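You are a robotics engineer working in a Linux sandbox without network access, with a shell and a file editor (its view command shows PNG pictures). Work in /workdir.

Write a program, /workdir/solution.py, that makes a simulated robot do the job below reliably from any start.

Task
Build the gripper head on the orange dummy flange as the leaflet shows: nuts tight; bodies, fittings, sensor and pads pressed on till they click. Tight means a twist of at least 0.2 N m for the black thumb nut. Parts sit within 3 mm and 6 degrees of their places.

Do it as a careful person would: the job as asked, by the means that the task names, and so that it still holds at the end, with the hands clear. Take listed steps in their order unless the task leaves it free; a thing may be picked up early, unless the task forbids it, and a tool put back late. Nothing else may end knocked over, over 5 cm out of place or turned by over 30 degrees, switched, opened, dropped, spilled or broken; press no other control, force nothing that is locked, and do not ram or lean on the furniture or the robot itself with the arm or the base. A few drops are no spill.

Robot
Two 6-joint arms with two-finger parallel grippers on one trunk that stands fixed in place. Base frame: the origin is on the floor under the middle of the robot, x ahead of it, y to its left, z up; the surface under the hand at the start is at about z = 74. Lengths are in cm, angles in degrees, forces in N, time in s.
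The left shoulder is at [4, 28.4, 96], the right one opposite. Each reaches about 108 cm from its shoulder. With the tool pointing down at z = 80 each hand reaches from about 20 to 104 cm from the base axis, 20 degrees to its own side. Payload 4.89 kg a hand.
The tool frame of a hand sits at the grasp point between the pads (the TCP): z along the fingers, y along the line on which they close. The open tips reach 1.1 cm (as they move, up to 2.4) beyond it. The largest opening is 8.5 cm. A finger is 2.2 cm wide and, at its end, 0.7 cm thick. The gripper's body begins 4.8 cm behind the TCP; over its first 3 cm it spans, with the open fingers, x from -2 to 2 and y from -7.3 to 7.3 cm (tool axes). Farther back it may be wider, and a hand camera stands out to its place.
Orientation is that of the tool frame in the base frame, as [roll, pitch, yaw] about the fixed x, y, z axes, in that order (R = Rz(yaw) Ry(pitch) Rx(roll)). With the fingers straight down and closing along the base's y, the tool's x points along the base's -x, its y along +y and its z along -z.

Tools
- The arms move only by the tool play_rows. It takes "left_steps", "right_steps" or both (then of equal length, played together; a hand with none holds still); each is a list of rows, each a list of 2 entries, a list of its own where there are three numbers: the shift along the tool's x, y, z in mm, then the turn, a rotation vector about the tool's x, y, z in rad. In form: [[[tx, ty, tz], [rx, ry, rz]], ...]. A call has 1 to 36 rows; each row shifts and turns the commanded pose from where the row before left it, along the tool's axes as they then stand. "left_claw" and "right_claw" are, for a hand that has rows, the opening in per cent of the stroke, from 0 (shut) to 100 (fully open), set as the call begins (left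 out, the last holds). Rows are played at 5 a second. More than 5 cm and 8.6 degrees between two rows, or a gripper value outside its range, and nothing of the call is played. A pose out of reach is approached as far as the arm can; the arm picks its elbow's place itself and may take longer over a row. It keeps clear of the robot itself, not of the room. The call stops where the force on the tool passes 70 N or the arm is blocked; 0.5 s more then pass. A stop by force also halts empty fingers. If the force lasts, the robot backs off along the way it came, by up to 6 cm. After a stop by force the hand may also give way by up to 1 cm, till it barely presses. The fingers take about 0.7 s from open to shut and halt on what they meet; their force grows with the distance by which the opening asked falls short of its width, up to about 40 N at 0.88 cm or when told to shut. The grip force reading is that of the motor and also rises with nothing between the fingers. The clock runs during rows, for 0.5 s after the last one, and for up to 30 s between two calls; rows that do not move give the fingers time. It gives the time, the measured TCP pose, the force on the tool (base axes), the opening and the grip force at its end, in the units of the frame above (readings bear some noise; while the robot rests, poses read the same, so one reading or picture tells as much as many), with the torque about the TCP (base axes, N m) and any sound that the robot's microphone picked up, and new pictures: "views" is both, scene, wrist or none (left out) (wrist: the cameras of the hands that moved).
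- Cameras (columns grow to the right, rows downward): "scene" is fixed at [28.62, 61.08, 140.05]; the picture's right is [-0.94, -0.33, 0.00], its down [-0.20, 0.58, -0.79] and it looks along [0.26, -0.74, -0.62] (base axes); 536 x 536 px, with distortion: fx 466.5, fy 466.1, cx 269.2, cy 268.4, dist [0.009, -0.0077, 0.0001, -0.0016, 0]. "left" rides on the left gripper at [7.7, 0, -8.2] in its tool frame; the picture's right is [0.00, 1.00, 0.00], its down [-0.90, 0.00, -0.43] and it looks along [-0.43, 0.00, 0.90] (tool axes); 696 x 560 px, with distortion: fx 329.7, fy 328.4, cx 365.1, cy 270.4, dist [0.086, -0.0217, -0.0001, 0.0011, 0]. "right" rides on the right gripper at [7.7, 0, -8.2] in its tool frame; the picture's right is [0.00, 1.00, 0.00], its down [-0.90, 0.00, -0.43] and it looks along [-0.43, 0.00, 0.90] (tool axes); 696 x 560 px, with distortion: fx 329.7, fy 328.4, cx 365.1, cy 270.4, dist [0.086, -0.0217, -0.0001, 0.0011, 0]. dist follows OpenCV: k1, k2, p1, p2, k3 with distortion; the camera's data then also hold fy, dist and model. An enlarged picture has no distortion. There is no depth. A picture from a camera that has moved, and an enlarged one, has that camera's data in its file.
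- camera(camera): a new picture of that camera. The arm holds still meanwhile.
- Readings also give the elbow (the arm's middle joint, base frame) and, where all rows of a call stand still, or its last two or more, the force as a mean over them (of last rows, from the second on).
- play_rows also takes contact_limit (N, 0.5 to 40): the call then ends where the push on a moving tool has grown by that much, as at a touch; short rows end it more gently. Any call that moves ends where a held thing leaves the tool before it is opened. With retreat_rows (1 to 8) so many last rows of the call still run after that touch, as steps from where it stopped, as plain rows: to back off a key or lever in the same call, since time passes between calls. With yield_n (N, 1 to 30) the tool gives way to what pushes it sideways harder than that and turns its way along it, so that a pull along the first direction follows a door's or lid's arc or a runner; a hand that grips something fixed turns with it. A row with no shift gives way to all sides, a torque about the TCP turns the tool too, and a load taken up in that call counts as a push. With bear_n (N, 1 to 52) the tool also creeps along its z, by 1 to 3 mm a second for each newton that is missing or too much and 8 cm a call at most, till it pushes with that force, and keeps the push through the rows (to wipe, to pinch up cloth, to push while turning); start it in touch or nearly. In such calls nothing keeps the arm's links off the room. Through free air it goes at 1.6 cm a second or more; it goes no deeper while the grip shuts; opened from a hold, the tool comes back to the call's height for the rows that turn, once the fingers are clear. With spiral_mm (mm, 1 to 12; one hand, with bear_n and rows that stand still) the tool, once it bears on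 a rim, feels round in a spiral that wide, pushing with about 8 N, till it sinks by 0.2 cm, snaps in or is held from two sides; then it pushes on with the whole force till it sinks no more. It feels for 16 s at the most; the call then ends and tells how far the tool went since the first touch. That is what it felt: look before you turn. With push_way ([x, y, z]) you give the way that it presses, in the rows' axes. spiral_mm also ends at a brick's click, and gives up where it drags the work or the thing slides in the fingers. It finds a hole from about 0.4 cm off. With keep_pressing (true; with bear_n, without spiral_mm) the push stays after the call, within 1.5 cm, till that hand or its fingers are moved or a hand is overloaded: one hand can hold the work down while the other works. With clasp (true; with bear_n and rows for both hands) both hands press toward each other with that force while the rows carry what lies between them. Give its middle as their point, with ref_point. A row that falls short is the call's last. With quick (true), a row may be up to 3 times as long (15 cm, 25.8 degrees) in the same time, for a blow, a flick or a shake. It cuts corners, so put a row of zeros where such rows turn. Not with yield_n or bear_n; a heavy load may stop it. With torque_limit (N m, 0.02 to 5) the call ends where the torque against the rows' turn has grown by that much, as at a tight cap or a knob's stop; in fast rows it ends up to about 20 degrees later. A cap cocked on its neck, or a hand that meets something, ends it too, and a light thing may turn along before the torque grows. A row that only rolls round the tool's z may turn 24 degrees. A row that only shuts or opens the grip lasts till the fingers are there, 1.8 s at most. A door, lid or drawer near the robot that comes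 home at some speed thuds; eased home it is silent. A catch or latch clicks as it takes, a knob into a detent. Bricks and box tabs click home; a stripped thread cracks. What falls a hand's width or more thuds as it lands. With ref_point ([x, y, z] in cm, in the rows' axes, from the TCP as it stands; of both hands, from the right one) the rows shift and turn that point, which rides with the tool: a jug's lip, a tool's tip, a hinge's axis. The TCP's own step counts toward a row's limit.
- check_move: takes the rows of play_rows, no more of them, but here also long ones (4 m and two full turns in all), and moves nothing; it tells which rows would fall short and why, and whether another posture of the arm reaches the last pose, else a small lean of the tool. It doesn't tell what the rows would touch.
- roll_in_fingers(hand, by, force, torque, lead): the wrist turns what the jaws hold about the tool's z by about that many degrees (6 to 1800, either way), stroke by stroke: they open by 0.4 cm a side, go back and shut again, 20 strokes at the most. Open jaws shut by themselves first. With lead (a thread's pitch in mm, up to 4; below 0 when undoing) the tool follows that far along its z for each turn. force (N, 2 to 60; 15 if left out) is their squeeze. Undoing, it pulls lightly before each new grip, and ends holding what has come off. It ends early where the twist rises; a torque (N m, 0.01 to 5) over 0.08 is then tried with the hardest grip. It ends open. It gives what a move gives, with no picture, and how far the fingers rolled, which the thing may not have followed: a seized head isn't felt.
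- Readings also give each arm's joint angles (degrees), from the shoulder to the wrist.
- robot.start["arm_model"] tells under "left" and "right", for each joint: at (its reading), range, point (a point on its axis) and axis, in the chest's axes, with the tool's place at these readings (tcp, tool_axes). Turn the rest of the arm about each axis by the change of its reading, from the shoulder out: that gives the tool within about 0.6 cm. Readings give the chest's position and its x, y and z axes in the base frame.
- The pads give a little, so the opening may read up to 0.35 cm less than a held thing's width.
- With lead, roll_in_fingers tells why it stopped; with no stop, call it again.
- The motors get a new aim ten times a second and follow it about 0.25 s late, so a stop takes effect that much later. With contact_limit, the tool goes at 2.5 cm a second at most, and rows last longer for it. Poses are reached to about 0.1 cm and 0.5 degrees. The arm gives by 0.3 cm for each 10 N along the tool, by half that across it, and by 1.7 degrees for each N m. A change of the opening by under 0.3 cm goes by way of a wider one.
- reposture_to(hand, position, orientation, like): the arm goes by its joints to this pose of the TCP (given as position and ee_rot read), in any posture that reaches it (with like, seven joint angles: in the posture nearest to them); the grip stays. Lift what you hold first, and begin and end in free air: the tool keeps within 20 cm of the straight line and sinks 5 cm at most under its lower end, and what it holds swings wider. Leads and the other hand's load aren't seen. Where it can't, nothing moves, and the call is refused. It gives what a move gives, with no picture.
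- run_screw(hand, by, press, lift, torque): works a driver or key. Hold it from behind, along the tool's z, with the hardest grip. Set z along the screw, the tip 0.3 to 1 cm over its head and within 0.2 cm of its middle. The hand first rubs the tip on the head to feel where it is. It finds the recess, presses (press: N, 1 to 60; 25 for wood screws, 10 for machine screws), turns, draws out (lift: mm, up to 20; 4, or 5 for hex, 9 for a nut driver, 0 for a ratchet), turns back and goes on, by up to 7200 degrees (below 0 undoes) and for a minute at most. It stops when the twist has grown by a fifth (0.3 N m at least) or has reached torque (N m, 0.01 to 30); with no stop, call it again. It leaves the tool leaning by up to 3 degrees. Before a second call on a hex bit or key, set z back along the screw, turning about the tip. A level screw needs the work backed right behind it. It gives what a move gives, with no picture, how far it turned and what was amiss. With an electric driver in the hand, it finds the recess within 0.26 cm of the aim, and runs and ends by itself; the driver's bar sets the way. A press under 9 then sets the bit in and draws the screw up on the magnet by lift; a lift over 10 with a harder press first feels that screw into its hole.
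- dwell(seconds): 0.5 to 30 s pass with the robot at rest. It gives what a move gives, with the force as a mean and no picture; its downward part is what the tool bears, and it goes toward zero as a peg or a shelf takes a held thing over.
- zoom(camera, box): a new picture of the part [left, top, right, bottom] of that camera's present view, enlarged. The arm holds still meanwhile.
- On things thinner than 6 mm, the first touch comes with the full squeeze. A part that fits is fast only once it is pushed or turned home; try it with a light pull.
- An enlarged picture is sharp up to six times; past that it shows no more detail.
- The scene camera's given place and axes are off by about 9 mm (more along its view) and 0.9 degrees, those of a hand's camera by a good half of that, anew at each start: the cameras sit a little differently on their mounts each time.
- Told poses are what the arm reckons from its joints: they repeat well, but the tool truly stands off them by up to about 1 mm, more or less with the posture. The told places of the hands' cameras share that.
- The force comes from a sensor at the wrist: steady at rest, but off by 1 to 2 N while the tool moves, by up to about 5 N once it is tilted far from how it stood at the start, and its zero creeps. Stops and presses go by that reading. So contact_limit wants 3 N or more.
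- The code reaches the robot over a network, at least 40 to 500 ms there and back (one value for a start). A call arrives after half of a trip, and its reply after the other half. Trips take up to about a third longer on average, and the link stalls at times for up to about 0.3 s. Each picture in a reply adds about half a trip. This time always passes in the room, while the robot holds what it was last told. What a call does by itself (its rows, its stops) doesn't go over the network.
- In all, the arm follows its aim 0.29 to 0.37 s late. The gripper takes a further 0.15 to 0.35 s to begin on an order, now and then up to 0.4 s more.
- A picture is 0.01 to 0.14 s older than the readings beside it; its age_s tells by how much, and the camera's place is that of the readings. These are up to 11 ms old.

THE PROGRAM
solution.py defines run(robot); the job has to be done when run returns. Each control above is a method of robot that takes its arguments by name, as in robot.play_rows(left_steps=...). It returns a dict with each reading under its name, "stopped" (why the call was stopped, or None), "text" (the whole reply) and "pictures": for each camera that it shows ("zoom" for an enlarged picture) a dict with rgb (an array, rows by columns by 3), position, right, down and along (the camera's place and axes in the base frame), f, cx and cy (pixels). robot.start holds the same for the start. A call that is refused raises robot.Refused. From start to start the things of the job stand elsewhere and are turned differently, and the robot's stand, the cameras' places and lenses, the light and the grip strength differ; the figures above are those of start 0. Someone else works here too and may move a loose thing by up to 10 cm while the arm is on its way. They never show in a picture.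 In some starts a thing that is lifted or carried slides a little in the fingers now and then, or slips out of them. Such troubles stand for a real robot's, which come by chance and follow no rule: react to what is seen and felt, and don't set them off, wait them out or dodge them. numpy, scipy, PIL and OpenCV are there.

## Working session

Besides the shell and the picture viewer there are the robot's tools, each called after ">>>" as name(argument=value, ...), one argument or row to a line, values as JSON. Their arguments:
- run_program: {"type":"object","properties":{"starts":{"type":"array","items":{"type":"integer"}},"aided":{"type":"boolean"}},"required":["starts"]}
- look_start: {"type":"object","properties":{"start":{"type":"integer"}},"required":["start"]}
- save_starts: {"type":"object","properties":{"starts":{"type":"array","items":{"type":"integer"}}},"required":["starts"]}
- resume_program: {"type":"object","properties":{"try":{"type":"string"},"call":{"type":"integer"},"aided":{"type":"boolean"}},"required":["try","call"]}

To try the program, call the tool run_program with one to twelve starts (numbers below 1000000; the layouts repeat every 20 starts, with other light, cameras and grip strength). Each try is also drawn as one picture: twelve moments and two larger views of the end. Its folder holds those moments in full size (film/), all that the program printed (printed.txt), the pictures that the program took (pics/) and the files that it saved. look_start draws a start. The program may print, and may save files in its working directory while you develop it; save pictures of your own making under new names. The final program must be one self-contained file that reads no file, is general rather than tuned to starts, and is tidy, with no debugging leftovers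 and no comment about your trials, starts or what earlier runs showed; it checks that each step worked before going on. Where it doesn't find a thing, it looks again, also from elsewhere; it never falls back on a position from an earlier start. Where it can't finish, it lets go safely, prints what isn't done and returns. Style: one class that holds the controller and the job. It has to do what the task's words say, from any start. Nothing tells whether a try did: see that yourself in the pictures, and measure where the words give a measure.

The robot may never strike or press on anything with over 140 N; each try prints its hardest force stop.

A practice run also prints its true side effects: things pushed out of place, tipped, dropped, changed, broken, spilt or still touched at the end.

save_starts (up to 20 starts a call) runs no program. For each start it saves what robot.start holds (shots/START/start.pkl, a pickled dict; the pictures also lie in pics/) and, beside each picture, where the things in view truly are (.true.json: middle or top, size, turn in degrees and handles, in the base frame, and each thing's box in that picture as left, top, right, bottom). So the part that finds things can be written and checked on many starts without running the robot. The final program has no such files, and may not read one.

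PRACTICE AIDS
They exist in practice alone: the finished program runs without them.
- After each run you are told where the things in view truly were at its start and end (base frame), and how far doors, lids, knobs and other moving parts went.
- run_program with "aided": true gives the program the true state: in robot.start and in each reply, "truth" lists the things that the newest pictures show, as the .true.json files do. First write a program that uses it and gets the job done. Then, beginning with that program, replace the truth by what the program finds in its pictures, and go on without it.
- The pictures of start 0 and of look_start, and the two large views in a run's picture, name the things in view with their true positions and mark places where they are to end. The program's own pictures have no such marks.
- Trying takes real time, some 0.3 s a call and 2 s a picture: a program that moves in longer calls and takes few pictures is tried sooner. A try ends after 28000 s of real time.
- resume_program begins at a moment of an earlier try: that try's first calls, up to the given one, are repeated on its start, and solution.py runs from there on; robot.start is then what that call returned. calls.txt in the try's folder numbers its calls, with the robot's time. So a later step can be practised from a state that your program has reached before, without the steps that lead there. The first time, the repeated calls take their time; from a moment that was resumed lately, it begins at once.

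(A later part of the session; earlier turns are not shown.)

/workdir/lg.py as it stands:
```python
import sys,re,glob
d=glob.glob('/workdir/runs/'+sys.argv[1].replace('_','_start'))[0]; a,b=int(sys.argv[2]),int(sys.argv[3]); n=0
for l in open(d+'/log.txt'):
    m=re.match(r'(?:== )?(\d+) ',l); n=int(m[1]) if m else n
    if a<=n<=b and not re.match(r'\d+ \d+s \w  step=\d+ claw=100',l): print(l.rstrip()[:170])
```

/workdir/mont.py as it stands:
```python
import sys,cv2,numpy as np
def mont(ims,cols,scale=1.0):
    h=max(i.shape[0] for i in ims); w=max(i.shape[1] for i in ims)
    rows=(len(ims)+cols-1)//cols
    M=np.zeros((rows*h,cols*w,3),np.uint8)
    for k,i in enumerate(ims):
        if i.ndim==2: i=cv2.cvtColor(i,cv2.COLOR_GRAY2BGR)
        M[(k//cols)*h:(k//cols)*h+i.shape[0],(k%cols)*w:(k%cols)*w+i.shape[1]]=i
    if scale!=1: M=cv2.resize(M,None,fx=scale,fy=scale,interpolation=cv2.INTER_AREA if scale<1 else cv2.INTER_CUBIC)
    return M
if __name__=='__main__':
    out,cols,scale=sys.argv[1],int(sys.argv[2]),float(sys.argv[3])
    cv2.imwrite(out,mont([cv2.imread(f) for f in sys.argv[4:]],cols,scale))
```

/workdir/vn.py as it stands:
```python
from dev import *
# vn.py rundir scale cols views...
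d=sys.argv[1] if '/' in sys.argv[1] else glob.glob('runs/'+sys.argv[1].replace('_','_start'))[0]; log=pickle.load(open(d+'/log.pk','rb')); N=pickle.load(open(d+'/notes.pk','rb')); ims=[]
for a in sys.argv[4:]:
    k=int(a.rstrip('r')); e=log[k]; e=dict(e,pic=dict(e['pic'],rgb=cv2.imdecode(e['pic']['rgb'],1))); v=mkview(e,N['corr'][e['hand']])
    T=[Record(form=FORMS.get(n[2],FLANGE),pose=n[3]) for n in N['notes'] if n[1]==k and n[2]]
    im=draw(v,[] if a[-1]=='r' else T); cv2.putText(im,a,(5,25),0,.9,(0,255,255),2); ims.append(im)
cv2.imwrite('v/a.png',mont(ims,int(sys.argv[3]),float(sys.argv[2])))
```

```bash
cd /workdir && python lg.py 019_136 470 670 | cut -c1-200 | head -120; cat t_route.py; cat x_log.py
```

```text
471 1149s r  cont=6 step=6 [87.5 -14.0 86.1] F[2.8 -0.1 0.9] g1.28
    * held sensor v109 d [0.00 -0.01 -0.02] r [8.6 0.2 -5.0] e 0.81 x 0.74 c 0.88 L 14
    * host beam v109 d [-0.00 0.01 0.01] r [1.4 -0.0 -0.8] e 0.98 x 0.38 c 0.99 L 10
473 1156s r  cont=4 step=17 off[-0.04 0.15 0.02] F[2.7 0.4 1.5] g1.28 STOP row 17: the force heard: snap
474 1157s r  step=1 claw=24.71 off[-0.04 0.15 0.02] F[2.8 -0.1 0.8] g2.08
475 1160s r  cont=20 step=6 off[0.03 0.13 5.03] F[3.1 0.1 0.5] g2.08
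    * done sensor v110 d [0.08 0.01 -0.02] r [0.9 0.0 -0.8] e 0.87 x 0.81 c 1.00 L 16
== 476 jaw jaw lean 0 right cost 7 w 0.8 slopes 0,0 from [77.9 -29.1 76.5]
477 1165s r  step=15 claw=30.59 [77.9 -29.0 86.6] F[0.0 0.4 -0.5] g2.56
    * take jaw v111 d [-0.07 0.01 0.03] r [0.2 -0.3 -1.3] e 0.91 x 0.98 c 1.00 L 19
479 1166s r  step=1 [77.9 -29.0 86.5] F[-0.5 0.3 -0.2] g2.56
480 1170s r  cont=5 step=15 [77.9 -29.0 79.0] F[0.0 0.7 0.1] g2.56
481 1171s r  step=1 claw=0.0 [77.9 -29.0 79.0] F[-0.3 0.6 0.0] g0.80
482 1175s r  cont=20 step=8 [77.9 -29.0 86.5] F[-0.2 0.5 -0.8] g0.80
483 1180s r  step=21 [88.6 -24.2 92.3] F[-0.1 1.0 -0.9] g0.80
    * held jaw v112 d [-0.10 -0.00 -0.02] r [-0.0 -0.0 0.0] e 0.68 x 0.84 c 1.00 L 9
    * host body v112 d [-0.04 -0.32 -0.05] r [-0.0 -0.2 -1.6] e 0.89 x 0.90 c 0.99 L 47
485 1184s r  cont=6 step=6 [89.0 -24.3 89.2] F[-0.7 1.2 -0.2] g0.80
    * held jaw v113 d [-0.10 -0.00 -0.02] r [-0.0 0.0 -0.0] e 0.77 x 0.91 c 1.00 L 9
    * host body v113 d [-0.04 -0.32 -0.03] r [0.0 -0.2 -1.5] e 0.82 x 0.93 c 0.99 L 40
487 1190s r  cont=4 step=19 off[0.01 0.15 0.01] F[0.0 1.0 0.1] g0.80 STOP row 19: the force
488 1191s r  step=1 claw=18.82 off[-0.01 0.09 -0.00] F[-0.1 0.5 -0.6] g1.59
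489 1194s r  cont=20 step=6 off[-0.02 0.08 5.02] F[-0.2 1.1 -0.6] g1.59
    * done jaw v114 d [0.01 0.02 -0.06] r [-0.0 0.2 -0.3] e 0.95 x 0.96 c 1.00 L 18
== 490 jaw jaw lean 0 right cost 7 w 0.8 slopes 0,0 from [63.4 -28.8 76.5]
491 1199s r  step=14 claw=30.59 [63.4 -28.6 86.4] F[0.3 0.6 -0.2] g2.60
    * take jaw v115 d [-0.01 0.04 0.05] r [0.1 -0.0 -0.5] e 0.93 x 0.93 c 1.00 L 19
493 1200s r  step=1 [63.5 -28.6 86.6] F[-0.1 0.5 -0.2] g2.60
494 1204s r  cont=5 step=16 [63.5 -28.7 79.0] F[-0.2 0.7 0.1] g2.60
495 1205s r  step=1 claw=0.0 [63.5 -28.7 79.0] F[-0.8 1.0 0.0] g0.80
496 1209s r  cont=20 step=8 [63.4 -28.7 86.5] F[-0.2 1.3 -1.0] g0.80
497 1212s r  step=10 [85.4 -24.3 92.4] F[-0.6 0.1 -0.4] g0.80
498 1213s r  step=1 claw=38.82 [85.4 -24.3 92.4] F[-0.5 0.6 -0.1] g3.32
499 1215s r  step=3 [85.4 -24.3 92.4] F[-0.5 0.3 -0.2] g3.32
500 1216s r  step=2 [85.4 -24.3 95.4] F[0.1 0.4 -0.4] g3.32
501 1217s r  step=1 claw=0.0 [85.4 -24.3 95.4] F[-0.1 0.6 -0.9] g0.00
   PROVOKED jaw 10 10 [-1.6 -12.2 21.1]
!! the part slipped out of the fingers
502 1220s r  cont=20 step=5 [85.4 -24.3 99.4] F[-0.1 0.4 -0.5] g0.00
    * done jaw v118 d [0.04 -0.07 -0.11] r [-1.1 -0.0 -0.5] e 0.24 x 0.44 c 1.00 L 62
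    * done jaw v118 d [0.00 -0.16 -0.32] r [0.4 1.0 -2.1] e 0.23 x 0.39 c 1.00 L 62
    * done jaw v118 d [-0.10 -0.37 -0.74] r [-1.5 1.4 2.3] e 0.17 x 0.24 c 1.00 L 62
    * found jaw v121 at [85.2 11.7 75.4] lean 87 e 0.65 x 0.84 c 1.00 L 7
== 514 jaw jaw lean 0 right cost 8 w 0.8 slopes 0,0 from [94.5 -33.4 76.5]
515 1248s r  step=8 claw=30.59 [94.5 -33.3 86.5] F[-0.3 1.0 -0.6] g2.64
    * take jaw v122 d [-0.02 0.00 -0.04] r [0.2 -0.4 -2.3] e 0.92 x 0.98 c 1.00 L 19
517 1249s r  step=1 [94.6 -33.3 86.7] F[-0.1 0.9 -0.3] g2.64
518 1253s r  cont=5 step=15 [94.6 -33.3 79.1] F[-0.2 0.5 -0.3] g2.64
519 1254s r  step=1 claw=0.0 [94.6 -33.3 79.1] F[-0.2 0.1 0.0] g0.80
520 1258s r  cont=20 step=8 [94.6 -33.3 86.6] F[-0.4 0.6 -0.8] g0.80
521 1264s r  step=23 [85.5 -24.4 92.4] F[-0.2 0.8 -0.8] g0.80
    * held jaw v123 d [0.05 -0.00 0.01] r [0.0 -0.0 -0.0] e 0.64 x 0.85 c 1.00 L 10
    * host body v123 d [-0.03 -0.08 -0.01] r [-0.0 -0.2 -1.7] e 0.63 x 0.65 c 0.93 L 41
523 1268s r  cont=6 step=6 [85.5 -24.2 89.3] F[-0.4 0.1 -0.9] g0.80
    * held jaw v124 d [0.04 -0.00 0.01] r [0.0 -0.1 -0.0] e 0.77 x 0.90 c 1.00 L 10
    * host body v124 d [-0.03 -0.08 -0.04] r [0.0 -0.3 -1.3] e 0.50 x 0.54 c 0.93 L 35
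525 1271s r  cont=4 step=19 off[0.04 0.09 1.47] F[0.0 0.7 0.4] g0.80 STOP row 10: the force
526 1273s r  step=3 off[0.05 0.11 1.83] F[-0.1 0.6 -0.8] g0.80
    * held jaw v125 d [0.04 0.00 0.01] r [0.0 -0.1 0.0] e 0.78 x 0.90 c 1.00 L 10
    * host body v125 d [-0.05 -0.06 -0.02] r [0.0 -0.3 -1.1] e 0.58 x 0.61 c 0.93 L 35
528 1276s r  cont=4 step=19 off[-0.05 0.07 1.49] F[-0.2 0.8 0.3] g0.80 STOP row 10: the force
529 1278s r  step=3 off[-0.04 0.07 1.94] F[-0.3 0.5 -1.2] g0.80
    * held jaw v126 d [0.05 -0.00 0.01] r [-0.0 -0.1 -0.0] e 0.77 x 0.89 c 1.00 L 10
    * host body v126 d [-0.05 -0.03 -0.02] r [0.0 -0.3 -1.5] e 0.53 x 0.60 c 0.93 L 35
531 1281s r  cont=4 step=19 off[0.02 0.22 1.49] F[-0.4 0.7 0.1] g0.80 STOP row 10: the force
532 1283s r  step=3 off[0.00 0.22 1.99] F[-0.3 0.6 -0.8] g0.80
    * held jaw v127 d [0.05 -0.00 0.01] r [0.0 -0.1 0.0] e 0.78 x 0.88 c 1.00 L 10
    * host body v127 d [-0.04 -0.05 -0.02] r [0.0 -0.2 -1.5] e 0.61 x 0.64 c 0.93 L 36
534 1286s r  cont=4 step=19 off[0.08 0.09 1.48] F[-0.7 1.2 0.3] g0.80 STOP row 9: the force
535 1287s r  step=3 off[0.07 0.08 1.95] F[-0.3 0.6 -0.8] g0.80
    * held jaw v128 d [0.04 0.00 0.01] r [0.0 -0.1 0.0] e 0.76 x 0.89 c 1.00 L 10
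    * host body v128 d [-0.05 -0.05 -0.01] r [0.0 -0.3 -1.5] e 0.57 x 0.60 c 0.93 L 36
537 1291s r  cont=4 step=19 off[0.17 0.08 1.40] F[0.5 0.7 0.1] g0.80 STOP row 11: the force
538 1293s r  step=3 off[0.03 0.11 1.91] F[-0.5 1.2 -1.0] g0.80
    * held jaw v129 d [0.04 0.00 0.01] r [0.0 -0.1 0.0] e 0.79 x 0.91 c 1.00 L 10
    * host body v129 d [-0.05 -0.06 -0.00] r [0.0 -0.3 -1.4] e 0.52 x 0.64 c 0.93 L 36
540 1296s r  cont=4 step=19 off[-0.04 0.12 1.51] F[0.3 0.3 0.6] g0.80 STOP row 10: the force
541 1297s r  step=3 off[-0.06 0.13 1.91] F[-0.3 0.5 -1.2] g0.80
    * held jaw v130 d [0.04 -0.00 0.01] r [-0.0 -0.1 -0.0] e 0.79 x 0.87 c 1.00 L 10
    * host body v130 d [-0.04 -0.05 -0.03] r [0.0 -0.3 -0.9] e 0.49 x 0.57 c 0.93 L 35
543 1301s r  cont=4 step=19 off[0.08 0.11 1.49] F[-0.2 0.6 -0.2] g0.80 STOP row 10: the force
544 1302s r  step=3 off[0.09 0.08 1.88] F[-0.3 1.0 -1.3] g0.80
    * held jaw v131 d [0.04 0.00 0.01] r [0.0 -0.1 0.0] e 0.76 x 0.88 c 1.00 L 10
    * host body v131 d [-0.04 -0.05 -0.04] r [0.0 -0.3 -1.1] e 0.55 x 0.60 c 0.93 L 35
546 1306s r  cont=4 step=19 off[-0.05 0.07 1.46] F[-0.3 0.8 0.3] g0.80 STOP row 11: the force
547 1308s r  step=3 off[-0.08 0.06 1.93] F[-0.3 0.8 -1.0] g0.80
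    * held jaw v132 d [0.04 -0.00 0.01] r [-0.0 -0.1 -0.0] e 0.78 x 0.91 c 1.00 L 10
    * host body v132 d [-0.05 -0.05 -0.01] r [0.0 -0.3 -1.5] e 0.61 x 0.60 c 0.94 L 35
549 1311s r  cont=4 step=19 off[0.04 0.31 1.49] F[-0.1 0.5 0.1] g0.80 STOP row 10: the force
550 1312s r  step=3 off[0.04 0.32 1.91] F[-0.2 0.6 -0.8] g0.80
    * held jaw v133 d [0.05 -0.00 0.01] r [0.0 -0.1 -0.0] e 0.79 x 0.91 c 1.00 L 10
    * host body v133 d [-0.06 -0.06 -0.00] r [0.0 -0.3 -1.6] e 0.63 x 0.64 c 0.93 L 36
552 1316s r  cont=4 step=19 off[0.04 -0.12 1.50] F[-0.3 0.8 0.3] g0.80 STOP row 10: the force
553 1318s r  step=3 off[0.03 -0.11 1.90] F[-0.2 0.6 -0.9] g0.80
    * held jaw v134 d [0.05 0.00 0.01] r [0.0 0.0 0.0] e 0.73 x 0.92 c 1.00 L 10
    * host body v134 d [-0.06 -0.07 -0.02] r [0.0 -0.3 -1.4] e 0.62 x 0.67 c 0.93 L 34
555 1321s r  cont=4 step=19 off[0.02 0.31 1.50] F[0.0 0.7 0.5] g0.80 STOP row 10: the force
556 1323s r  step=3 off[0.03 0.29 1.90] F[-0.2 0.7 -1.1] g0.80
    * held jaw v135 d [0.04 0.00 0.01] r [0.0 -0.1 0.0] e 0.74 x 0.93 c 1.00 L 10
    * host body v135 d [-0.05 -0.04 -0.02] r [0.0 -0.3 -1.2] e 0.54 x 0.61 c 0.93 L 36
558 1326s r  cont=4 step=19 off[-0.05 0.23 1.48] F[0.2 0.5 0.6] g0.80 STOP row 10: the force
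559 1327s r  step=3 off[-0.06 0.22 1.85] F[-0.2 0.3 -1.1] g0.80
    * held jaw v136 d [0.04 -0.00 0.01] r [-0.0 -0.1 -0.0] e 0.76 x 0.88 c 1.00 L 10
    * host body v136 d [-0.05 0.02 -0.02] r [0.0 -0.3 -1.4] e 0.56 x 0.56 c 0.93 L 35
561 1331s r  cont=4 step=19 off[0.07 -0.02 1.50] F[-0.2 0.5 0.0] g0.80 STOP row 11: the force
562 1332s r  step=3 off[0.08 -0.01 1.96] F[-0.4 0.7 -1.1] g0.80
    * held jaw v137 d [0.05 0.00 0.01] r [0.0 -0.0 0.0] e 0.75 x 0.90 c 1.00 L 10
    * host body v137 d [-0.05 -0.05 -0.01] r [0.0 -0.3 -1.5] e 0.57 x 0.68 c 0.93 L 35
564 1336s r  cont=4 step=19 off[-0.08 0.00 1.50] F[-0.1 1.0 0.3] g0.80 STOP row 9: the force
565 1338s r  step=3 off[-0.08 0.00 1.89] F[-0.2 0.8 -1.4] g0.80
    * held jaw v138 d [0.04 -0.00 0.01] r [-0.0 -0.0 -0.0] e 0.74 x 0.86 c 1.00 L 10
    * host body v138 d [-0.04 -0.06 -0.02] r [0.0 -0.2 -1.5] e 0.59 x 0.63 c 0.94 L 34
567 1343s r  cont=4 step=19 off[0.20 0.15 0.09] F[-0.3 0.7 -0.1] g0.80 STOP row 19: the force
568 1345s r  step=1 claw=18.82 off[0.20 0.15 0.09] F[0.0 0.9 -0.4] g1.59
569 1348s r  cont=20 step=6 off[0.12 0.13 5.06] F[-0.5 0.3 -1.1] g1.59
    * done jaw v139 d [-0.01 -0.01 -0.11] r [-2.2 0.2 -0.3] e 0.58 x 0.75 c 0.97 L 18
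== 570 jaw jaw lean 0 right cost 41 w 1.6 slopes 30,30 from [92.1 -52.4 76.5]
571 1354s r  step=25 claw=40.0 [89.7 -48.3 85.5] F[-2.4 2.1 -0.3] g3.40
    * take jaw v140 d [-0.06 0.01 -0.06] r [-0.1 -0.5 -0.5] e 0.88 x 0.99 c 1.00 L 23
573 1356s r  step=1 [89.8 -48.4 85.7] F[-2.4 2.1 0.0] g3.40
from dev import *
def why(job,tools,gap):
    idle=job.tool(HANDS[job.hand=='left']); th=job.things()
    names=['flange','racks','leaflet','machine']+[t.kind for t in th[4:]]
    R={n+str(i):job.room(job.hand,tools,gap,[t],job.load,idle) for i,(n,t) in enumerate(zip(names,th))}; R={'arm':job.room(job.hand,tools,gap,[],job.load,idle),**R}
    return [(min(R,key=lambda k:R[k][i]),round(min(r[i] for r in R.values()),1)) for i in range(len(tools))]
for a in sys.argv[1:]:
    r,n=a.split(':'); job=state_job(r,int(n)); job.rests={}; job.choose_rests(); print([t[:3,3] for t in job.rests.values()]); seat=job.open_seats()[0]; pl=job.choose(seat); print(a,sh(seat,pl))
    job.hand=pl.hand; job.commanded=dict(job.rests); t=time.time()
    g=drawn_back(pl.take,APPROACH); R=job.route(g,pl.opening); print('  to',R is not None and len(R),f'{time.time()-t:.1f}s')
    if R is None: print('  ',why(job,np.array([job.tool(),g]),pl.opening),tool_numbers(job.arms[job.hand],g))
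    job.forget(pl.part); job.load=Record(kind=pl.part.kind,form=pl.part.form,grip=pl.grip)
    for away in (raised,drawn_back):
        job.commanded[pl.hand]=away(pl.take,APPROACH); g=shift(z=pl.goal.depth+3.6 if pl.goal is seat else 2)@pl.put; t=time.time()
        R=job.route(g,pl.width); print('  carry',R is not None and len(R),f'{time.time()-t:.1f}s')
        if R is None:
            arm=job.arms[job.hand]; s,e=tool_numbers(arm,job.tool()),tool_numbers(arm,g); print('  ',s,e)
            for q in (s,e): print('    up',why(job,sweep(q-[0,0,2,0,0,0],q+[0,0,14,0,0,0],2),pl.width))


import pickle, time, traceback, io
LOG = Record(file=None, job=None, n=0, notes=[], views=[], truth={}, bad=[])
def P(*a):
    print(*a, file=LOG.file, flush=True)
    if a and a[0] == '!!':
        k = len(LOG.job.mounted)
        if 'slipped' not in str(a[1]): print(LOG.n, LOG.kind, a[1]); LOG.bad.append(k)
        if LOG.bad.count(k) > 5 or 'no such' in str(a[1]) or 'cannot be reached' in str(a[1]): save_state(); raise RuntimeError('dev abort')
def DEBUG(*a): pass
def fm(v, n=2): return '[' + ' '.join(f'{x:.{n}f}' for x in v) + ']'
def NOTE(tag, view, part, ref):
    if part is not None:
        T = view.tool; c = part.form.middle
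        d = T[:3, :3].T @ (apply(part.pose, c) - apply(ref.pose, c)); r = np.degrees(T[:3, :3].T @ untwist(part.pose @ inverse(ref.pose))[3:])
        w = f'at {fm(middle_of(part),1)} lean {lean(part.pose):.0f}' if part is ref else f'd {fm(d)} r {fm(r,1)}'
        P(f'    * {tag} {part.kind} v{view.number} {w} e {part.match.edges:.2f} x {part.match.explained:.2f} c {part.match.colours:.2f} L {part.match.length:.0f}')
    LOG.notes.append((tag, view.number, part and part.kind, part and part.pose, LOG.n))
NAMED = dict(FORMS, FLANGE=FLANGE, LEAFLET=LEAFLET)
class Saver(pickle.Pickler):
    def persistent_id(self, o): return next((k for k, f in NAMED.items() if f is o), None) if type(o) is Record else None
class Loader(pickle.Unpickler):
    def persistent_load(self, k): return NAMED[k]
def save_state():
    job = LOG.job
    Saver(open(f'state{LOG.n}.pk', 'wb')).dump({k: getattr(job, k) for k in 'corrections rests seats bench flanges leaflet loose mounted hand load clicks'.split()})
def PLAN(seat, pl):
    LOG.kind = seat.kind; save_state(); LOG.plans = getattr(LOG, 'plans', []) + [len(LOG.job.mounted)]
    if LOG.plans.count(LOG.plans[-1]) > 11: raise RuntimeError('dev abort')
    P('==', LOG.n, seat.kind, pl and f'{pl.part.kind} lean {lean(pl.part.pose):.0f} {pl.hand} cost {pl.cost:.0f} w {pl.width} slopes {180 - lean(pl.take):.0f},{180 - lean(pl.put):.0f} from {fm(middle_of(pl.part),1)}' + (' DETOUR' if pl.goal is not seat else ''))
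def instrument(job):
    LOG.file = open('log.txt', 'w'); LOG.job = job; job.goal = None; LOG.kind = ''
    call, hv, rec = job.call, job.hand_view, job.recover
    def logged(name, **k):
        LOG.n += 1
        try: r = call(name, **k)
        except Exception as e: P(LOG.n, name, 'RAISED', e); raise
        heard = ' '.join(l for l in (r.get('text') or '').split('\n') if l.startswith('heard'))
        if name in ('camera', 'zoom'):
            t = r.get('truth'); LOG.truth = t['things'] if isinstance(t, dict) else t
            if heard: P(LOG.n, name, heard)
            return r
        h = job.hand; T = job.measured()
        opts = ' '.join(f'{a.replace(h+"_","")[:4]}={len(b) if a.endswith("steps") else round(b,2) if isinstance(b,float) else b}' for a, b in k.items() if a not in ('hand', 'push_way', 'ref_point'))
        where = fm(T[:3, 3], 1) if job.goal is None else 'off' + fm(T[:3, 3] - job.goal[:3, 3])
        P(f'{LOG.n} {r["time_s"]:.0f}s {h[0]} {"" if name=="play_rows" else name} {opts} {where} F{fm(r[h+"_wrist_force"],1)} g{r[h+"_finger_gap"]:.2f}' + (f' T{r[h+"_ft_torque"][2]}' if 'torque_limit' in k else ''), 'STOP ' + re.sub(r' \(.*? hand\)|stopped in |; the commanded.*| on the tool changed.*| grew by the.*', '', r['stopped'])[:70] if r['stopped'] else '', heard)
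        return r
    def hand_view(hand, picture):
        v = hv(hand, picture); v.number = len(LOG.views); p = dict(picture); p['rgb'] = cv2.imencode('.png', picture['rgb'])[1]
        LOG.views.append(dict(hand=hand, pic=p, gap=job.gap(hand), tag='', tool=job.tool(hand), call=LOG.n, truth=LOG.truth)); return v
    def recover(*a):
        save_state(); return rec(*a)
    job.call, job.hand_view, job.recover = logged, hand_view, recover
def dump(job):
    pickle.dump(LOG.views, open('log.pk', 'wb'))
    pickle.dump(dict(notes=LOG.notes, corr=job.corrections, flanges=job.flanges, bench=job.bench, leaflet=job.leaflet and job.leaflet.pose), open('notes.pk', 'wb'))
```

```bash
cd /workdir && python lg.py 019_136 584 670 | cut -c1-170 | grep -v "^[0-9]* [0-9]*s . *step=[0-9]* claw=100" | head -60; cat dev.py; cat t_dbg.py t_refind.py t_show.py
```

```text
== 584 jaw jaw lean 87 left cost 112 w 0.8 slopes 13,7 from [85.2 11.7 75.4] DETOUR
585 1394s r  step=18 [36.0 -31.9 108.0] F[-0.4 0.5 -0.4] g2.40
586 1399s l  step=19 claw=30.59 [83.3 12.6 84.7] F[-0.7 1.2 0.4] g2.60
    * take jaw v144 d [-0.10 0.02 0.00] r [-0.2 -0.4 1.6] e 0.04 x 0.00 c 1.00 L 19
!! the part is not where it was
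588 1401s l  cont=20 step=5 [82.4 12.7 88.6] F[-0.3 1.4 0.3] g2.60
589 1405s l  step=16 [36.0 32.2 107.8] F[-0.3 0.2 0.1] g2.60
594 1418s r  step=18 [35.8 -31.7 107.8] F[-0.6 0.4 -0.7] g8.53
597 1433s l  step=16 [36.0 31.9 108.1] F[-0.1 0.4 0.5] g8.48
614 1460s r  step=18 [36.1 -32.0 108.0] F[0.0 0.4 -1.1] g8.53
623 1506s l  step=14 [35.9 31.9 108.0] F[0.2 0.3 0.1] g8.48
634 1539s r  step=18 [36.1 -31.9 107.9] F[-0.2 0.7 -0.7] g8.53
637 1567s l  step=19 [36.0 31.9 107.8] F[-0.1 0.7 0.5] g8.48
642 1578s r  step=14 [36.0 -32.0 107.8] F[-0.2 0.9 -0.6] g8.53
645 1602s l  step=19 [36.0 32.1 108.0] F[-0.1 0.4 0.3] g8.48
662 1654s r  step=17 [36.0 -31.9 107.8] F[-0.4 1.6 -0.7] g8.53
    * done jaw v177 d [-0.10 -0.02 0.07] r [-0.7 -0.3 1.2] e 0.17 x 0.28 c 1.00 L 53
    * done jaw v177 d [0.01 -0.27 -0.42] r [-0.1 1.5 0.2] e 0.17 x 0.36 c 1.00 L 63
    * done jaw v177 d [-0.12 -0.27 -0.56] r [-0.7 0.9 1.3] e 0.17 x 0.25 c 1.00 L 63
== 664 jaw None
!! no such part is found
Traceback (most recent call last):
  File "solution.py", line 1999, in build
    step(seat)
    ~~~~^^^^^^
  File "solution.py", line 1991, in advance
    raise Setback("the part cannot be reached" if parts else "no such part is found")
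<run_path>.Setback: no such part is found

During handling of the above exception, another exception occurred:

Traceback (most recent call last):
  File "solution.py", line 2128, in run
    job.run()
    ~~~~~~~^^
  File "solution.py", line 2035, in run
    self.build(seat, self.advance)
    ~~~~~~~~~~^^^^^^^^^^^^^^^^^^^^
  File "solution.py", line 2002, in build
    P("!!", setback)
    ~^^^^^^^^^^^^^^^
  File "solution.py", line 2054, in P
    if LOG.bad.count(k) > 5 or 'no such' in str(a[1]) or 'cannot be reached' in str(a[1]): save_state(); raise RuntimeError('dev abort')
                                                                                                         ^^^^^^^^^^^^^^^^^^^^^^^^^^^^^^^
RuntimeError: dev abort

import pickle,glob,os,sys,json,time
SRC=''.join(open(f).read() for f in sorted(glob.glob('/workdir/'+os.environ.get('SRC','src')+'/*.py'))); open('/tmp/all.py','w').write(SRC); exec(compile(SRC,'/tmp/all.py','exec'))
from mont import mont
np.set_printoptions(precision=3,suppress=True,linewidth=200)
def L(n): return pickle.load(open('/workdir/runs/'+n+'.pkl','rb'))
def draw(view,things,scale=1,crop=None,col=(255,0,255),base=None):
    im=np.clip(view.rgb[...,::-1],0,255).astype(np.uint8).copy() if base is None else base
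    if scale!=1 and base is None: im=cv2.resize(im,None,fx=scale,fy=scale,interpolation=2)
    for t in things:
        try: o=outline(view,t.form,t.pose,[x for x in things if x is not t])
        except Exception as e: continue
        for p in o.pixels: cv2.circle(im,tuple(np.rint(((p+.5)*scale-.5)*16).astype(int).tolist()),12,col,-1,cv2.LINE_AA,4)
    return im
def load_log(d):
    log=pickle.load(open(f'{d}/log.pk','rb'))
    for e in log: e['pic']['rgb']=cv2.imdecode(e['pic']['rgb'],1)
    return log
def mkview(e,corr=np.eye(4)):
    tool=told_camera(e['pic'])@inverse(CAMERA_MOUNT)
    v=view_of(e['pic'],corr,[Record(form=hand_shape(e['gap']),pose=tool)]); v.tool=tool; v.hand=e['hand']; v.tag=e['tag']; return v
KN={'brown adapter plate':'plate','gripper beam':'beam','steel jaw':'jaw','black thumb nut':'nut','black gripper body':'body','blue air fitting':'fitting','orange finger pad':'pad'}
def truth(s): return [(KN.get(t['name'],t['name']),np.array(t['centre']),t['yaw'],t['tilt']) for t in json.load(open(f'/workdir/shots/{s%20}/pics/000_scene.true.json'))['things']]
def DEBUG(*a): pass
def survey(d):
    cal=pickle.load(open('/workdir/cal.pk','rb'))[d]; log=load_log(d)
    V=[mkview(e,cal[e['hand']][1]) for e in log if e['tag']=='survey']
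    bs=[cal[h][0] for h in HANDS]
    bench=shift(*np.mean([b[:2,3] for b in bs],0),MAT_LEVEL)@turn('z',np.mean([heading(b) for b in bs]))
    return V,bench,[Record(form=f,pose=pickle.load(open('/workdir/leaf.pk','rb'))[d] if f is LEAFLET else bench) for f in (FLANGE,RACKS,LEAFLET,MACHINE)]
def show(v,form,pose,others=(),size=260,label=''):
    line=outline(v,form,pose,others); c=project(v,apply(pose,form.middle)); sc=pixels_per_cm(v,apply(pose,form.middle)); r=min(form.radius,5)*sc*1.15; k=size/2/r
    M=np.array([[k,0,size/2-k*c[0]],[0,k,size/2-k*c[1]]]); im=cv2.warpAffine(np.clip(v.rgb[...,::-1],0,255).astype(np.uint8),M,(size,size),flags=2)
    if len(line.index)>7:
        slack=1+.025*sc; m,cl=nearest_edges(v,line,1.5*slack); f=np.sqrt(cl)*np.exp(-(m/slack)**4)
        for p,q in zip(line.pixels@M[:,:2].T+M[:,2],f): cv2.circle(im,tuple(np.rint(p*16).astype(int).tolist()),14,(0,int(255*q),int(255*(1-q))),-1,cv2.LINE_AA,4)
    cv2.putText(im,label,(3,14),0,.5,(0,255,255),1); return im
def offline_job(d):
    s=int(d.split('start')[1]); st=pickle.load(open(f'/workdir/shots/{s%20}/start.pkl','rb'))
    job=GripperHeadJob(Record(start=st)); cal=pickle.load(open('/workdir/cal.pk','rb'))[d]
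    m=np.mean([cal[h][0] for h in HANDS],0); job.bench=shift(*m[:2,3],MAT_LEVEL)@turn('z',heading(m)); job.flanges={h:cal[h][0] for h in HANDS}
    job.leaflet=Record(form=LEAFLET,pose=pickle.load(open('/workdir/leaf.pk','rb'))[d]); job.choose_rests()
    job.loose=[Record(kind=k,form=FORMS[k],pose=p) for k,p in pickle.load(open(d+'/parts.pk','rb'))]
    return job
def slope(T): return 180-lean(T)

_x=open('/workdir/x_log.py').read(); exec(_x[_x.index('NAMED ='):_x.index('def save_state')])
def NOTE(*a): pass
def PLAN(*a): pass
def rdir(a): return glob.glob('/workdir/runs/'+a.replace('_','_start'))[0]
def state_job(a,n):
    d=rdir(a); s=int(d.split('start')[1]); job=GripperHeadJob(Record(start=pickle.load(open(f'/workdir/shots/{s%20}/start.pkl','rb'))))
    job.__dict__.update(Loader(open(f'{d}/state{n}.pk','rb')).load()); return job
def run_views(a,numbers):
    d=rdir(a); log=pickle.load(open(d+'/log.pk','rb')); N=pickle.load(open(d+'/notes.pk','rb')); out=[]
    for k in numbers:
        e=log[k]; v=mkview(dict(e,pic=dict(e['pic'],rgb=cv2.imdecode(e['pic']['rgb'],1))),N['corr'][e['hand']]); v.truth=e.get('truth'); v.number=k; out.append(v)
    return out
def P(*a): print(*a)
def fm(v,n=2): return np.round(v,n)

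def sh(seat,pl): return pl and f'{pl.part.kind} {pl.hand} cost {pl.cost:.0f} w {pl.width}/{pl.span} slopes {180 - lean(pl.take):.0f},{180 - lean(pl.put):.0f} grip {fm(inverse(pl.grip)[:3,3],1)}' + (f' DETOUR {fm(middle_of(pl.goal),0)} lean {lean(pl.goal.pose):.0f}' if pl.goal is not seat else '')
def chain(job,steps=5):
    seat=job.open_seats()[0]
    for i in range(steps):
        t=time.time(); pl=job.choose(seat)
        if not pl:
            pl=cheapest(job.plan_push(part,p) for part in job.loose if part.kind==seat.kind for p in pushes(part))
            print('     push',pl and (round(pl.cost),fm(pl.start[:3,3],1),fm(pl.end[:3,3],1),round(slope(pl.start))),f'{time.time()-t:.0f}s',flush=True); return
        print('    ',sh(seat,pl),f'{time.time()-t:.0f}s',flush=True)
        if pl.goal is seat: return
        job.forget(pl.part); job.loose.append(pl.goal)
        if pl.goal.kind in FLAT and lean(pl.goal.pose)<60: pl.goal.pose=resting(pl.goal.form,turn('z',heading(pl.goal.pose)),np.r_[middle_of(pl.goal)[:2],MAT_LEVEL])
from dev import *
import dev
# t_dbg.py run state kind firstview lastview
job=state_job(sys.argv[1],int(sys.argv[2])); V=run_views(sys.argv[1],list(range(int(sys.argv[4]),int(sys.argv[5])+1))); print(job.missing())
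m0=dev.measure
def m(views,kind,pose,others,reach=.3,propped=False):
    p=m0(views,kind,pose,others,reach,propped)
    if kind==sys.argv[3] and p.match.edges>.4: print('   ',len(views),int(propped),'from',apply(pose,p.form.middle).round(1),round(lean(pose)),'->',middle_of(p).round(1),round(heading(p.pose)),round(lean(p.pose)),' '.join(f'{k[:2]} {x:.2f}' for k,x in vars(p.match).items()),p.sure,p.sure and round(clearance(points_of(p),others),2))
    return p
dev.measure=m
dev.DEBUG=lambda s,p: s is not None and (p or s.length>5) and print('spot',s.view.number,round(s.length),on_level(s.view,s.pixels.mean(0),75.5).round(),p and p.kind)
t=time.time(); job.review(V,True); print(time.time()-t)
from dev import *
# t_refind.py run[_start] : replays the looks after each setback with the present finder
for d in sorted(sum((glob.glob('runs/'+a.replace('_','_start')+'*') for a in sys.argv[1:]),[])):
    a=d[5:].replace('start',''); log=pickle.load(open(d+'/log.pk','rb')); n=0; ev=[]
    for l in open(d+'/log.txt'):
        m=re.match(r'(\d+) \d+s',l); n=int(m[1]) if m else n
        if l.startswith('!!') and 'slipped' in l: ev.append([n,9999])
        if l.startswith('==') and ev and ev[-1][1]==9999: ev[-1][1]=int(l.split()[1])
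    for n,end in ev:
        if os.environ.get('N') and str(n) not in os.environ['N'].split(): continue
        if not os.path.exists(f'{d}/state{n}.pk'): continue
        job=state_job(a,n); ks=[k for k,e in enumerate(log) if n<e['call']<=end][:33]; t=time.time(); old=list(job.loose); want=job.missing()
        first=len(ks)%3==0 and len(ks)>=15 and any(x[0]=='done' and x[1]==ks[2] for x in pickle.load(open(d+'/notes.pk','rb'))['notes'])
        if any(x[0]=='done' and x[1]==ks[2] for x in pickle.load(open(d+'/notes.pk','rb'))['notes']): ks=ks[3:]
        groups=[g for g in (ks[:3],ks[3:15],ks[15:18],ks[18:21],ks[21:24],ks[24:27],ks[27:30]) if g]; used=0
        for g in groups:
            if job.missing() and (used<2 or set(want)&set(job.missing())): job.review(run_views(a,g),True); used+=1
        tr=[t_ for k in ks for t_ in log[k]['truth'] or []]; out=[]
        for p in job.loose:
            if not is_among(p,old):
                c=min([x for x in tr if KN.get(x['name'],'sensor')==p.kind],key=lambda x:np.linalg.norm(x['centre']-middle_of(p)),default=None)
                out.append(f"{p.kind} {lean(p.pose):.0f}"+(f"/{c['tilt']} err {np.linalg.norm(c['centre']-middle_of(p)):.1f}" if c else '')+f' e{p.match.edges:.2f}')
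        print(a,n,want,'stage',used,'/',len(groups),out,'MISSING' if job.missing() else '',job.missing() or '',f'{time.time()-t:.0f}s',flush=True)
        Saver(open(f'{d}/state{n}r.pk','wb')).dump({k: getattr(job, k) for k in 'corrections rests seats bench flanges leaflet loose mounted hand load clicks'.split()})
from dev import *
# t_show.py run cols view[:noteview] ... : crops round the noted part
a=sys.argv[1]; NN=pickle.load(open(rdir(a)+'/notes.pk','rb'))['notes']; ims=[]
pairs=[(int(s.split(':')[0]),int(s.split(':')[-1])) for s in sys.argv[3:]]
for (k,m),v in zip(pairs,run_views(a,[p[0] for p in pairs])):
    n=[n for n in NN if n[1]==m and n[2]][0]; ims.append(show(v,FORMS[n[2]],n[3],size=200,label=f'{k} {n[0]}'))
cv2.imwrite('v/a.png',mont(ims,int(sys.argv[2]),1))
```

```bash
cd /workdir && cat src/40_finder.py src/42_held.py
```

```text
# ---------------------------------------------------------------------------------- finding the parts

def resting(form, rotation, place):
    """The pose of a turned shape that rests on the level of a place, with its middle over it."""
    middle = apply(rotation, form.middle)
    return shift(*(place - [middle[0], middle[1], apply(rotation, form.corners)[:, 2].min()])) @ rotation


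def middle_of(part):
    return apply(part.pose, part.form.middle)


def is_among(thing, things):
    return any(thing is other for other in things)


def points_of(part):
    """Points all over a part, as balls of no size."""
    return np.c_[apply(part.pose, part.form.cloud), np.zeros(len(part.form.cloud))]


def ground_level(bench, point):
    x, y, _ = apply(inverse(bench), point)
    return MAT_LEVEL - (0 if MAT[0] < x < MAT[1] and MAT[2] < y < MAT[3] else MAT_THICKNESS)


def settled(part):
    """A part's pose, put straight if it is as near to one of its ways to rest as can be measured."""
    up = part.pose[2, :3]
    rest = max((rotation[2, :3] * [a, a, 1] for rotation, _ in RESTS[part.kind] for a in BOTH), key=lambda way: way @ up)
    off = np.cross(rest, up)
    if np.linalg.norm(off) * part.form.radius ** 1.5 > 0.2:
        return part.pose
    return part.pose @ twist([*part.form.middle, *off]) @ shift(*-part.form.middle)


def grounded(part, bench):
    """A part's pose, put at the table's level if it is near that."""
    pose = settled(part)
    lift = max(ground_level(bench, point) - point[2] for point in apply(pose, part.form.cloud))
    return shift(z=lift) @ pose if abs(lift) < 0.45 else pose


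def set_aside(view, thing, width):
    """Takes the edges along a thing's outline off the view's sharp edges, so that no part is made of them."""
    line = outline(view, thing.form, thing.pose)
    covered = np.zeros(view.sharp.shape, np.uint8)
    for pixel, half in zip(line.pixels, line.normals[:, ::-1] * [0.5, -0.5] * line.lengths[:, None]):
        cv2.line(covered, *np.rint([pixel - half, pixel + half]).astype(int).tolist(), 1, int(width * ground_scale(view)))
    view.sharp = view.sharp & (covered == 0)


def ground_scale(view):
    return view.focal[0] / (view.pose[2, 3] - MAT_LEVEL)


def strange_spots(view, table, things):
    """Clusters of edges over the table that lie on none of the things."""
    scale = ground_scale(view)
    free = view.valid & silhouette(view, [table], 1.5 * scale) & ~silhouette(view, things + view.screens, 0.3 * scale)
    strong = (view.sharp & free).astype(np.uint8)
    _, labels, stats, _ = cv2.connectedComponentsWithStats(strong)
    strong &= (stats[:, 2:4].max(axis=1) > 0.45 * scale)[labels]
    joined = cv2.dilate(strong, cv2.getStructuringElement(cv2.MORPH_ELLIPSE, (int(0.7 * scale),) * 2))
    count, labels = cv2.connectedComponents(joined)
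    rim = ~view.valid | silhouette(view, view.screens, 0.3 * scale)
    spots = []
    for label in range(1, count):
        cluster = labels == label
        pixels = np.argwhere(cluster & (strong > 0))[:, ::-1]
        length = len(pixels) / 2.5 / scale
        if length > 2:
            spots.append(Record(view=view, pixels=pixels, length=length, whole=not (cluster & rim).any(), free=free))
    return spots


def plan_of(spot, place, half, scale):
    """The surroundings of a spot as its camera would see them if it looked straight down."""
    view, size = spot.view, int(2 * half * scale)
    plan = Record(pose=moved_to(turn("x", 180), view.pose[:3, 3]), centre=np.zeros(2), screens=[],
                  focal=np.full(2, scale * (view.pose[2, 3] - place[2])), valid=np.ones((size, size), bool))
    plan.centre = size / 2 - project(plan, place)
    grid = np.stack(np.meshgrid(np.arange(size), np.arange(size)), axis=-1).reshape(-1, 2)
    pixels = project(view, on_level(plan, grid, place[2])).reshape(size, size, 2)
    plan.field = edge_field(sample(view.rgb, pixels)) * sample(spot.free.astype(np.float32), pixels)[..., None]
    return plan


def guesses(spot, level, kind, rests):
    """The poses in which a kind of part, resting on a level, fits a spot best, each with its merit."""
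    form = FORMS[kind]
    scale, found = float(np.clip(45 / form.radius, 7, 14)), []
    points = on_level(spot.view, spot.pixels, level + 1)
    centre, extent = (points.min(axis=0) + points.max(axis=0)) / 2, np.ptp(points, axis=0)[:2]
    colours = set(form.skin_colours) - {"steel", "black"}
    near = (spot.pixels[:, None] + np.array([[4, 0], [-4, 0], [0, 4], [0, -4]]))[:8000]
    if np.linalg.norm(extent) < 0.6 * form.radius or any(tint(sample(spot.view.rgb, near), c).sum() < 15 for c in colours):
        return []
    plan = plan_of(spot, centre, extent.max() / 2 + 1.4 * form.radius + 2, scale)
    for rotation, period in rests:
        height = apply(resting(form, rotation, np.zeros(3)), form.middle)[2]
        place = on_level(plan, project(plan, centre), level + height)[0] - height * UP
        swing = np.linalg.norm(apply(rotation, form.corners - form.middle)[:, :2], axis=1).max() * scale
        tried = []
        for yaw in period * fractions(np.radians(period) * swing, 3):
            pose = resting(form, turn("z", yaw) @ rotation, place)
            line = outline(plan, form, pose)
            pixels, length = best_shift(plan.field, line, (extent / 2 + 0.3 * form.radius) * scale)
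            way = on_level(plan, project(plan, centre) + pixels, level + height)[0] - place
            tried.append(((length - 0.25 * line.lengths.sum()) / scale, shift(*way[:2]) @ pose))
        merits = np.array([merit for merit, _ in tried])
        peaks = np.flatnonzero((merits >= np.roll(merits, 1)) & (merits >= np.roll(merits, -1)))
        found += [tried[k] for k in peaks[np.argsort(-merits[peaks])[:max(period // (90 if kind == "pad" else 180), 1)]]]
    return found


def measure(views, kind, pose, others, reach=0.3, propped=False):
    """A part fitted to the views from a rough pose, with how well they bear it out.

    A propped part may lie higher than that pose and aslant."""
    form = FORMS[kind]
    if propped:
        pose = fit(views, form, pose, [1, 1, 0.6, 15, 15, 15], (1, 0.6, 0.5, 0.4, 0.3, 0.3, 0.2), others)
    if propped and kind == "beam":
        pose = max((pose @ shift(x) for x in np.arange(-6, 6.1, 0.3)), key=lambda tried: edge_length(views, form, tried, others))
        pose = fit(views, form, pose, [1, 1, 0.6, 15, 15, 15], (0.5, 0.4, 0.3, 0.2), others)
    tilt = 8 / form.radius ** 1.5
    pose = fit(views, form, pose, [1, 1, 0.1, tilt, tilt, 10], (reach, 0.3, 0.2, 0.15, 0.15), others)
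    match = agreement(views, form, pose, others, 0.1 * (len(views) > 1))
    coloured = bool(set(form.skin_colours) - {"steel", "black"})
    sure = min(match.edges, match.colours) > 0.5 and match.edges + match.explained > 1.42 - 0.3 * coloured and match.merit > 2
    return Record(kind=kind, form=form, pose=pose, match=match, sure=sure)


def is_possible(part, table, things):
    """Whether a part is over the table and cuts into nothing."""
    below = apply(inverse(table.pose), [middle_of(part)]) * [1, 1, 0] - UP
    return outside(table.form, below)[0] < 0.1 and clearance(points_of(part), things) > -0.35


def levels_under(spot, table, supports):
    """The heights of the table and of the flat tops on which what a spot shows may lie."""
    levels = {ground_level(table.pose, on_level(spot.view, spot.pixels.mean(axis=0), MAT_LEVEL + 1)[0])}
    for thing in supports:
        for piece in thing.form.pieces:
            top = apply(thing.pose, piece.top[0])[2]
            below = on_level(spot.view, spot.pixels[::5], top + 0.7) - 0.75 * UP
            if np.ptp(piece.top[:, 1]) > 2 and (outside(thing.form, apply(inverse(thing.pose), below)) < 0).any():
                levels.add(round(top, 1))
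    return levels


def candidates(spot, views, kinds, rests, level, things, propped):
    """The parts that could be what a spot shows, fitted to all the views from the best guesses."""
    found = [(merit, kind, pose) for kind in kinds for merit, pose in guesses(spot, level, kind, RESTS[kind][rests])]
    for merit, kind, pose in sorted(found, key=lambda entry: -entry[0])[:7]:
        rough = measure([spot.view], kind, pose, things) if merit > 0 else None
        if rough and rough.match.colours > 0.4 and (rough.match.merit > -1 or kind in FLAT and rough.match.edges > 0.45):
            for aslant in {False, propped}:
                part = measure(views, kind, rough.pose, things, propped=aslant)
                DEBUG(None, [part])
                if kind == "beam" and part.sure:
                    part = max(part, measure(views, kind, part.pose @ BEAM_OVER, things), key=lambda one: one.match.merit)
                yield part


def identify(spot, views, kinds, table, things, supports):
    """The part that explains a spot best, or None.  Lying poses are tried when no upright one is convincing."""
    best = None
    for rests, level in itertools.product((slice(0, 1), slice(1, None)), sorted(levels_under(spot, table, supports))):
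        for part in candidates(spot, views, kinds, rests, level, things, bool(supports)):
            if part.sure and is_possible(part, table, things) and (not best or part.match.merit > best.match.merit):
                best = part
        if best and best.match.explained > 0.88 and (not supports or best.kind in FLAT and best.match.edges > 0.88):
            break
    return best


def find_parts(views, bench, things, wanted, supports=()):
    """Those of the wanted kinds of part that the views show besides the things that are known.

    They are sought on the table and on the supports, which are some of the things."""
    wanted = list(wanted)
    parts, tried, table = [], set(), Record(form=TABLE_TOP, pose=bench)
    covers = [thing for thing in things if not is_among(thing, supports)]
    for view, thing in itertools.product(views, [table, *supports]):
        set_aside(view, thing, 0.5 if thing is table else 0.35)
    spots = [strange_spots(view, table, covers) for view in views]
    while True:
        fresh = [spot for some in spots for spot in some if (id(spot.view), spot.pixels.tobytes()) not in tried]
        if not fresh or not wanted:
            return parts
        spot = max(fresh, key=lambda spot: spot.length * (1 if spot.whole else 0.15))
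        tried.add((id(spot.view), spot.pixels.tobytes()))
        part = identify(spot, views, sorted(set(wanted)), table, things + parts, supports)
        DEBUG(spot, part)
        if part:
            parts.append(part)
            wanted.remove(part.kind)
            spots = [strange_spots(view, table, covers + parts) if silhouette(view, [part], 0).any() else some
                     for view, some in zip(views, spots)]


def snugness(view, form, pose):
    """The length of a shape's outline that lies right on edges, less a toll for all of it."""
    line = outline(view, form, pose)
    if len(line.index) < 8:
        return 0.0
    misses, clearness = nearest_edges(view, line, 4)
    return line.lengths @ (np.sqrt(clearness) * np.exp(-(misses / 2.5) ** 2) - 0.3)


def fit_held(view, kind, pose, spread, reach):
    """A part fitted between the finger pads, which leave it free to slide along them and to turn about y."""
    form = FORMS[kind]
    fitted = fit([view], form, pose, spread, (reach, reach / 2, 0.1, 0.06), frame=view.tool @ shift(z=1.5))
    if kind in HEXAGONAL:
        spin = max((turn("z", yaw) for yaw in range(-30, 30, 5)), key=lambda tried: snugness(view, form, fitted @ tried))
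        fitted = fit([view], form, pose @ spin, spread, (reach, reach / 2, 0.1, 0.06), frame=view.tool @ shift(z=1.5))
    match = agreement([view], form, fitted)
    return Record(kind=kind, form=form, pose=fitted, match=match, score=match.edges + match.explained)


def find_held(view, kind, grip):
    """A part in the fingers: near to how it was gripped, unless the view shows clearly that it has slid."""
    expected, pivot = view.tool @ grip, view.tool @ shift(z=1.5)
    found = [fit_held(view, kind, expected, [0.12, 0.05, 0.06, 0.4, 0.4, 0.6], 0.3)]
    if found[0].score > 1.8:
        return found[0]
    for down, aside, tilt in itertools.product((0, -0.45, 0.45, 0.9, 1.35, 1.8), (0, -0.45, 0.45), (0, -10, 10)):
        start = shift(z=-down) @ pivot @ shift(aside) @ turn("y", tilt) @ inverse(pivot) @ expected
        part = fit_held(view, kind, start, [0.2, 0.05, 0.25, 0.4, 4, 0.6], 0.4)
        slide = middle_of(part) - apply(expected, part.form.middle)
        tilted = lean(inverse(expected) @ part.pose)
        part.score -= 0.15 + 0.3 * min(np.hypot(*slide[:2]), 0.6) + 0.08 * abs(slide[2]) + 0.01 * min(tilted, 10)
        part.slid = True  #dev
        found.append(part)
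    return max(found, key=lambda part: part.score)
```

```bash
cd /workdir && python t_show.py 019_136 4 119:121 120:121 121 144 145:121 146:121 147:121 && python vn.py 019_136 0.6 2 144 145 && cp v/a.png v/b.png; python t_show.py 019_136 4 119:121 120:121 121 144 145:121 146:121 147:121
```

```text
(no output)
```

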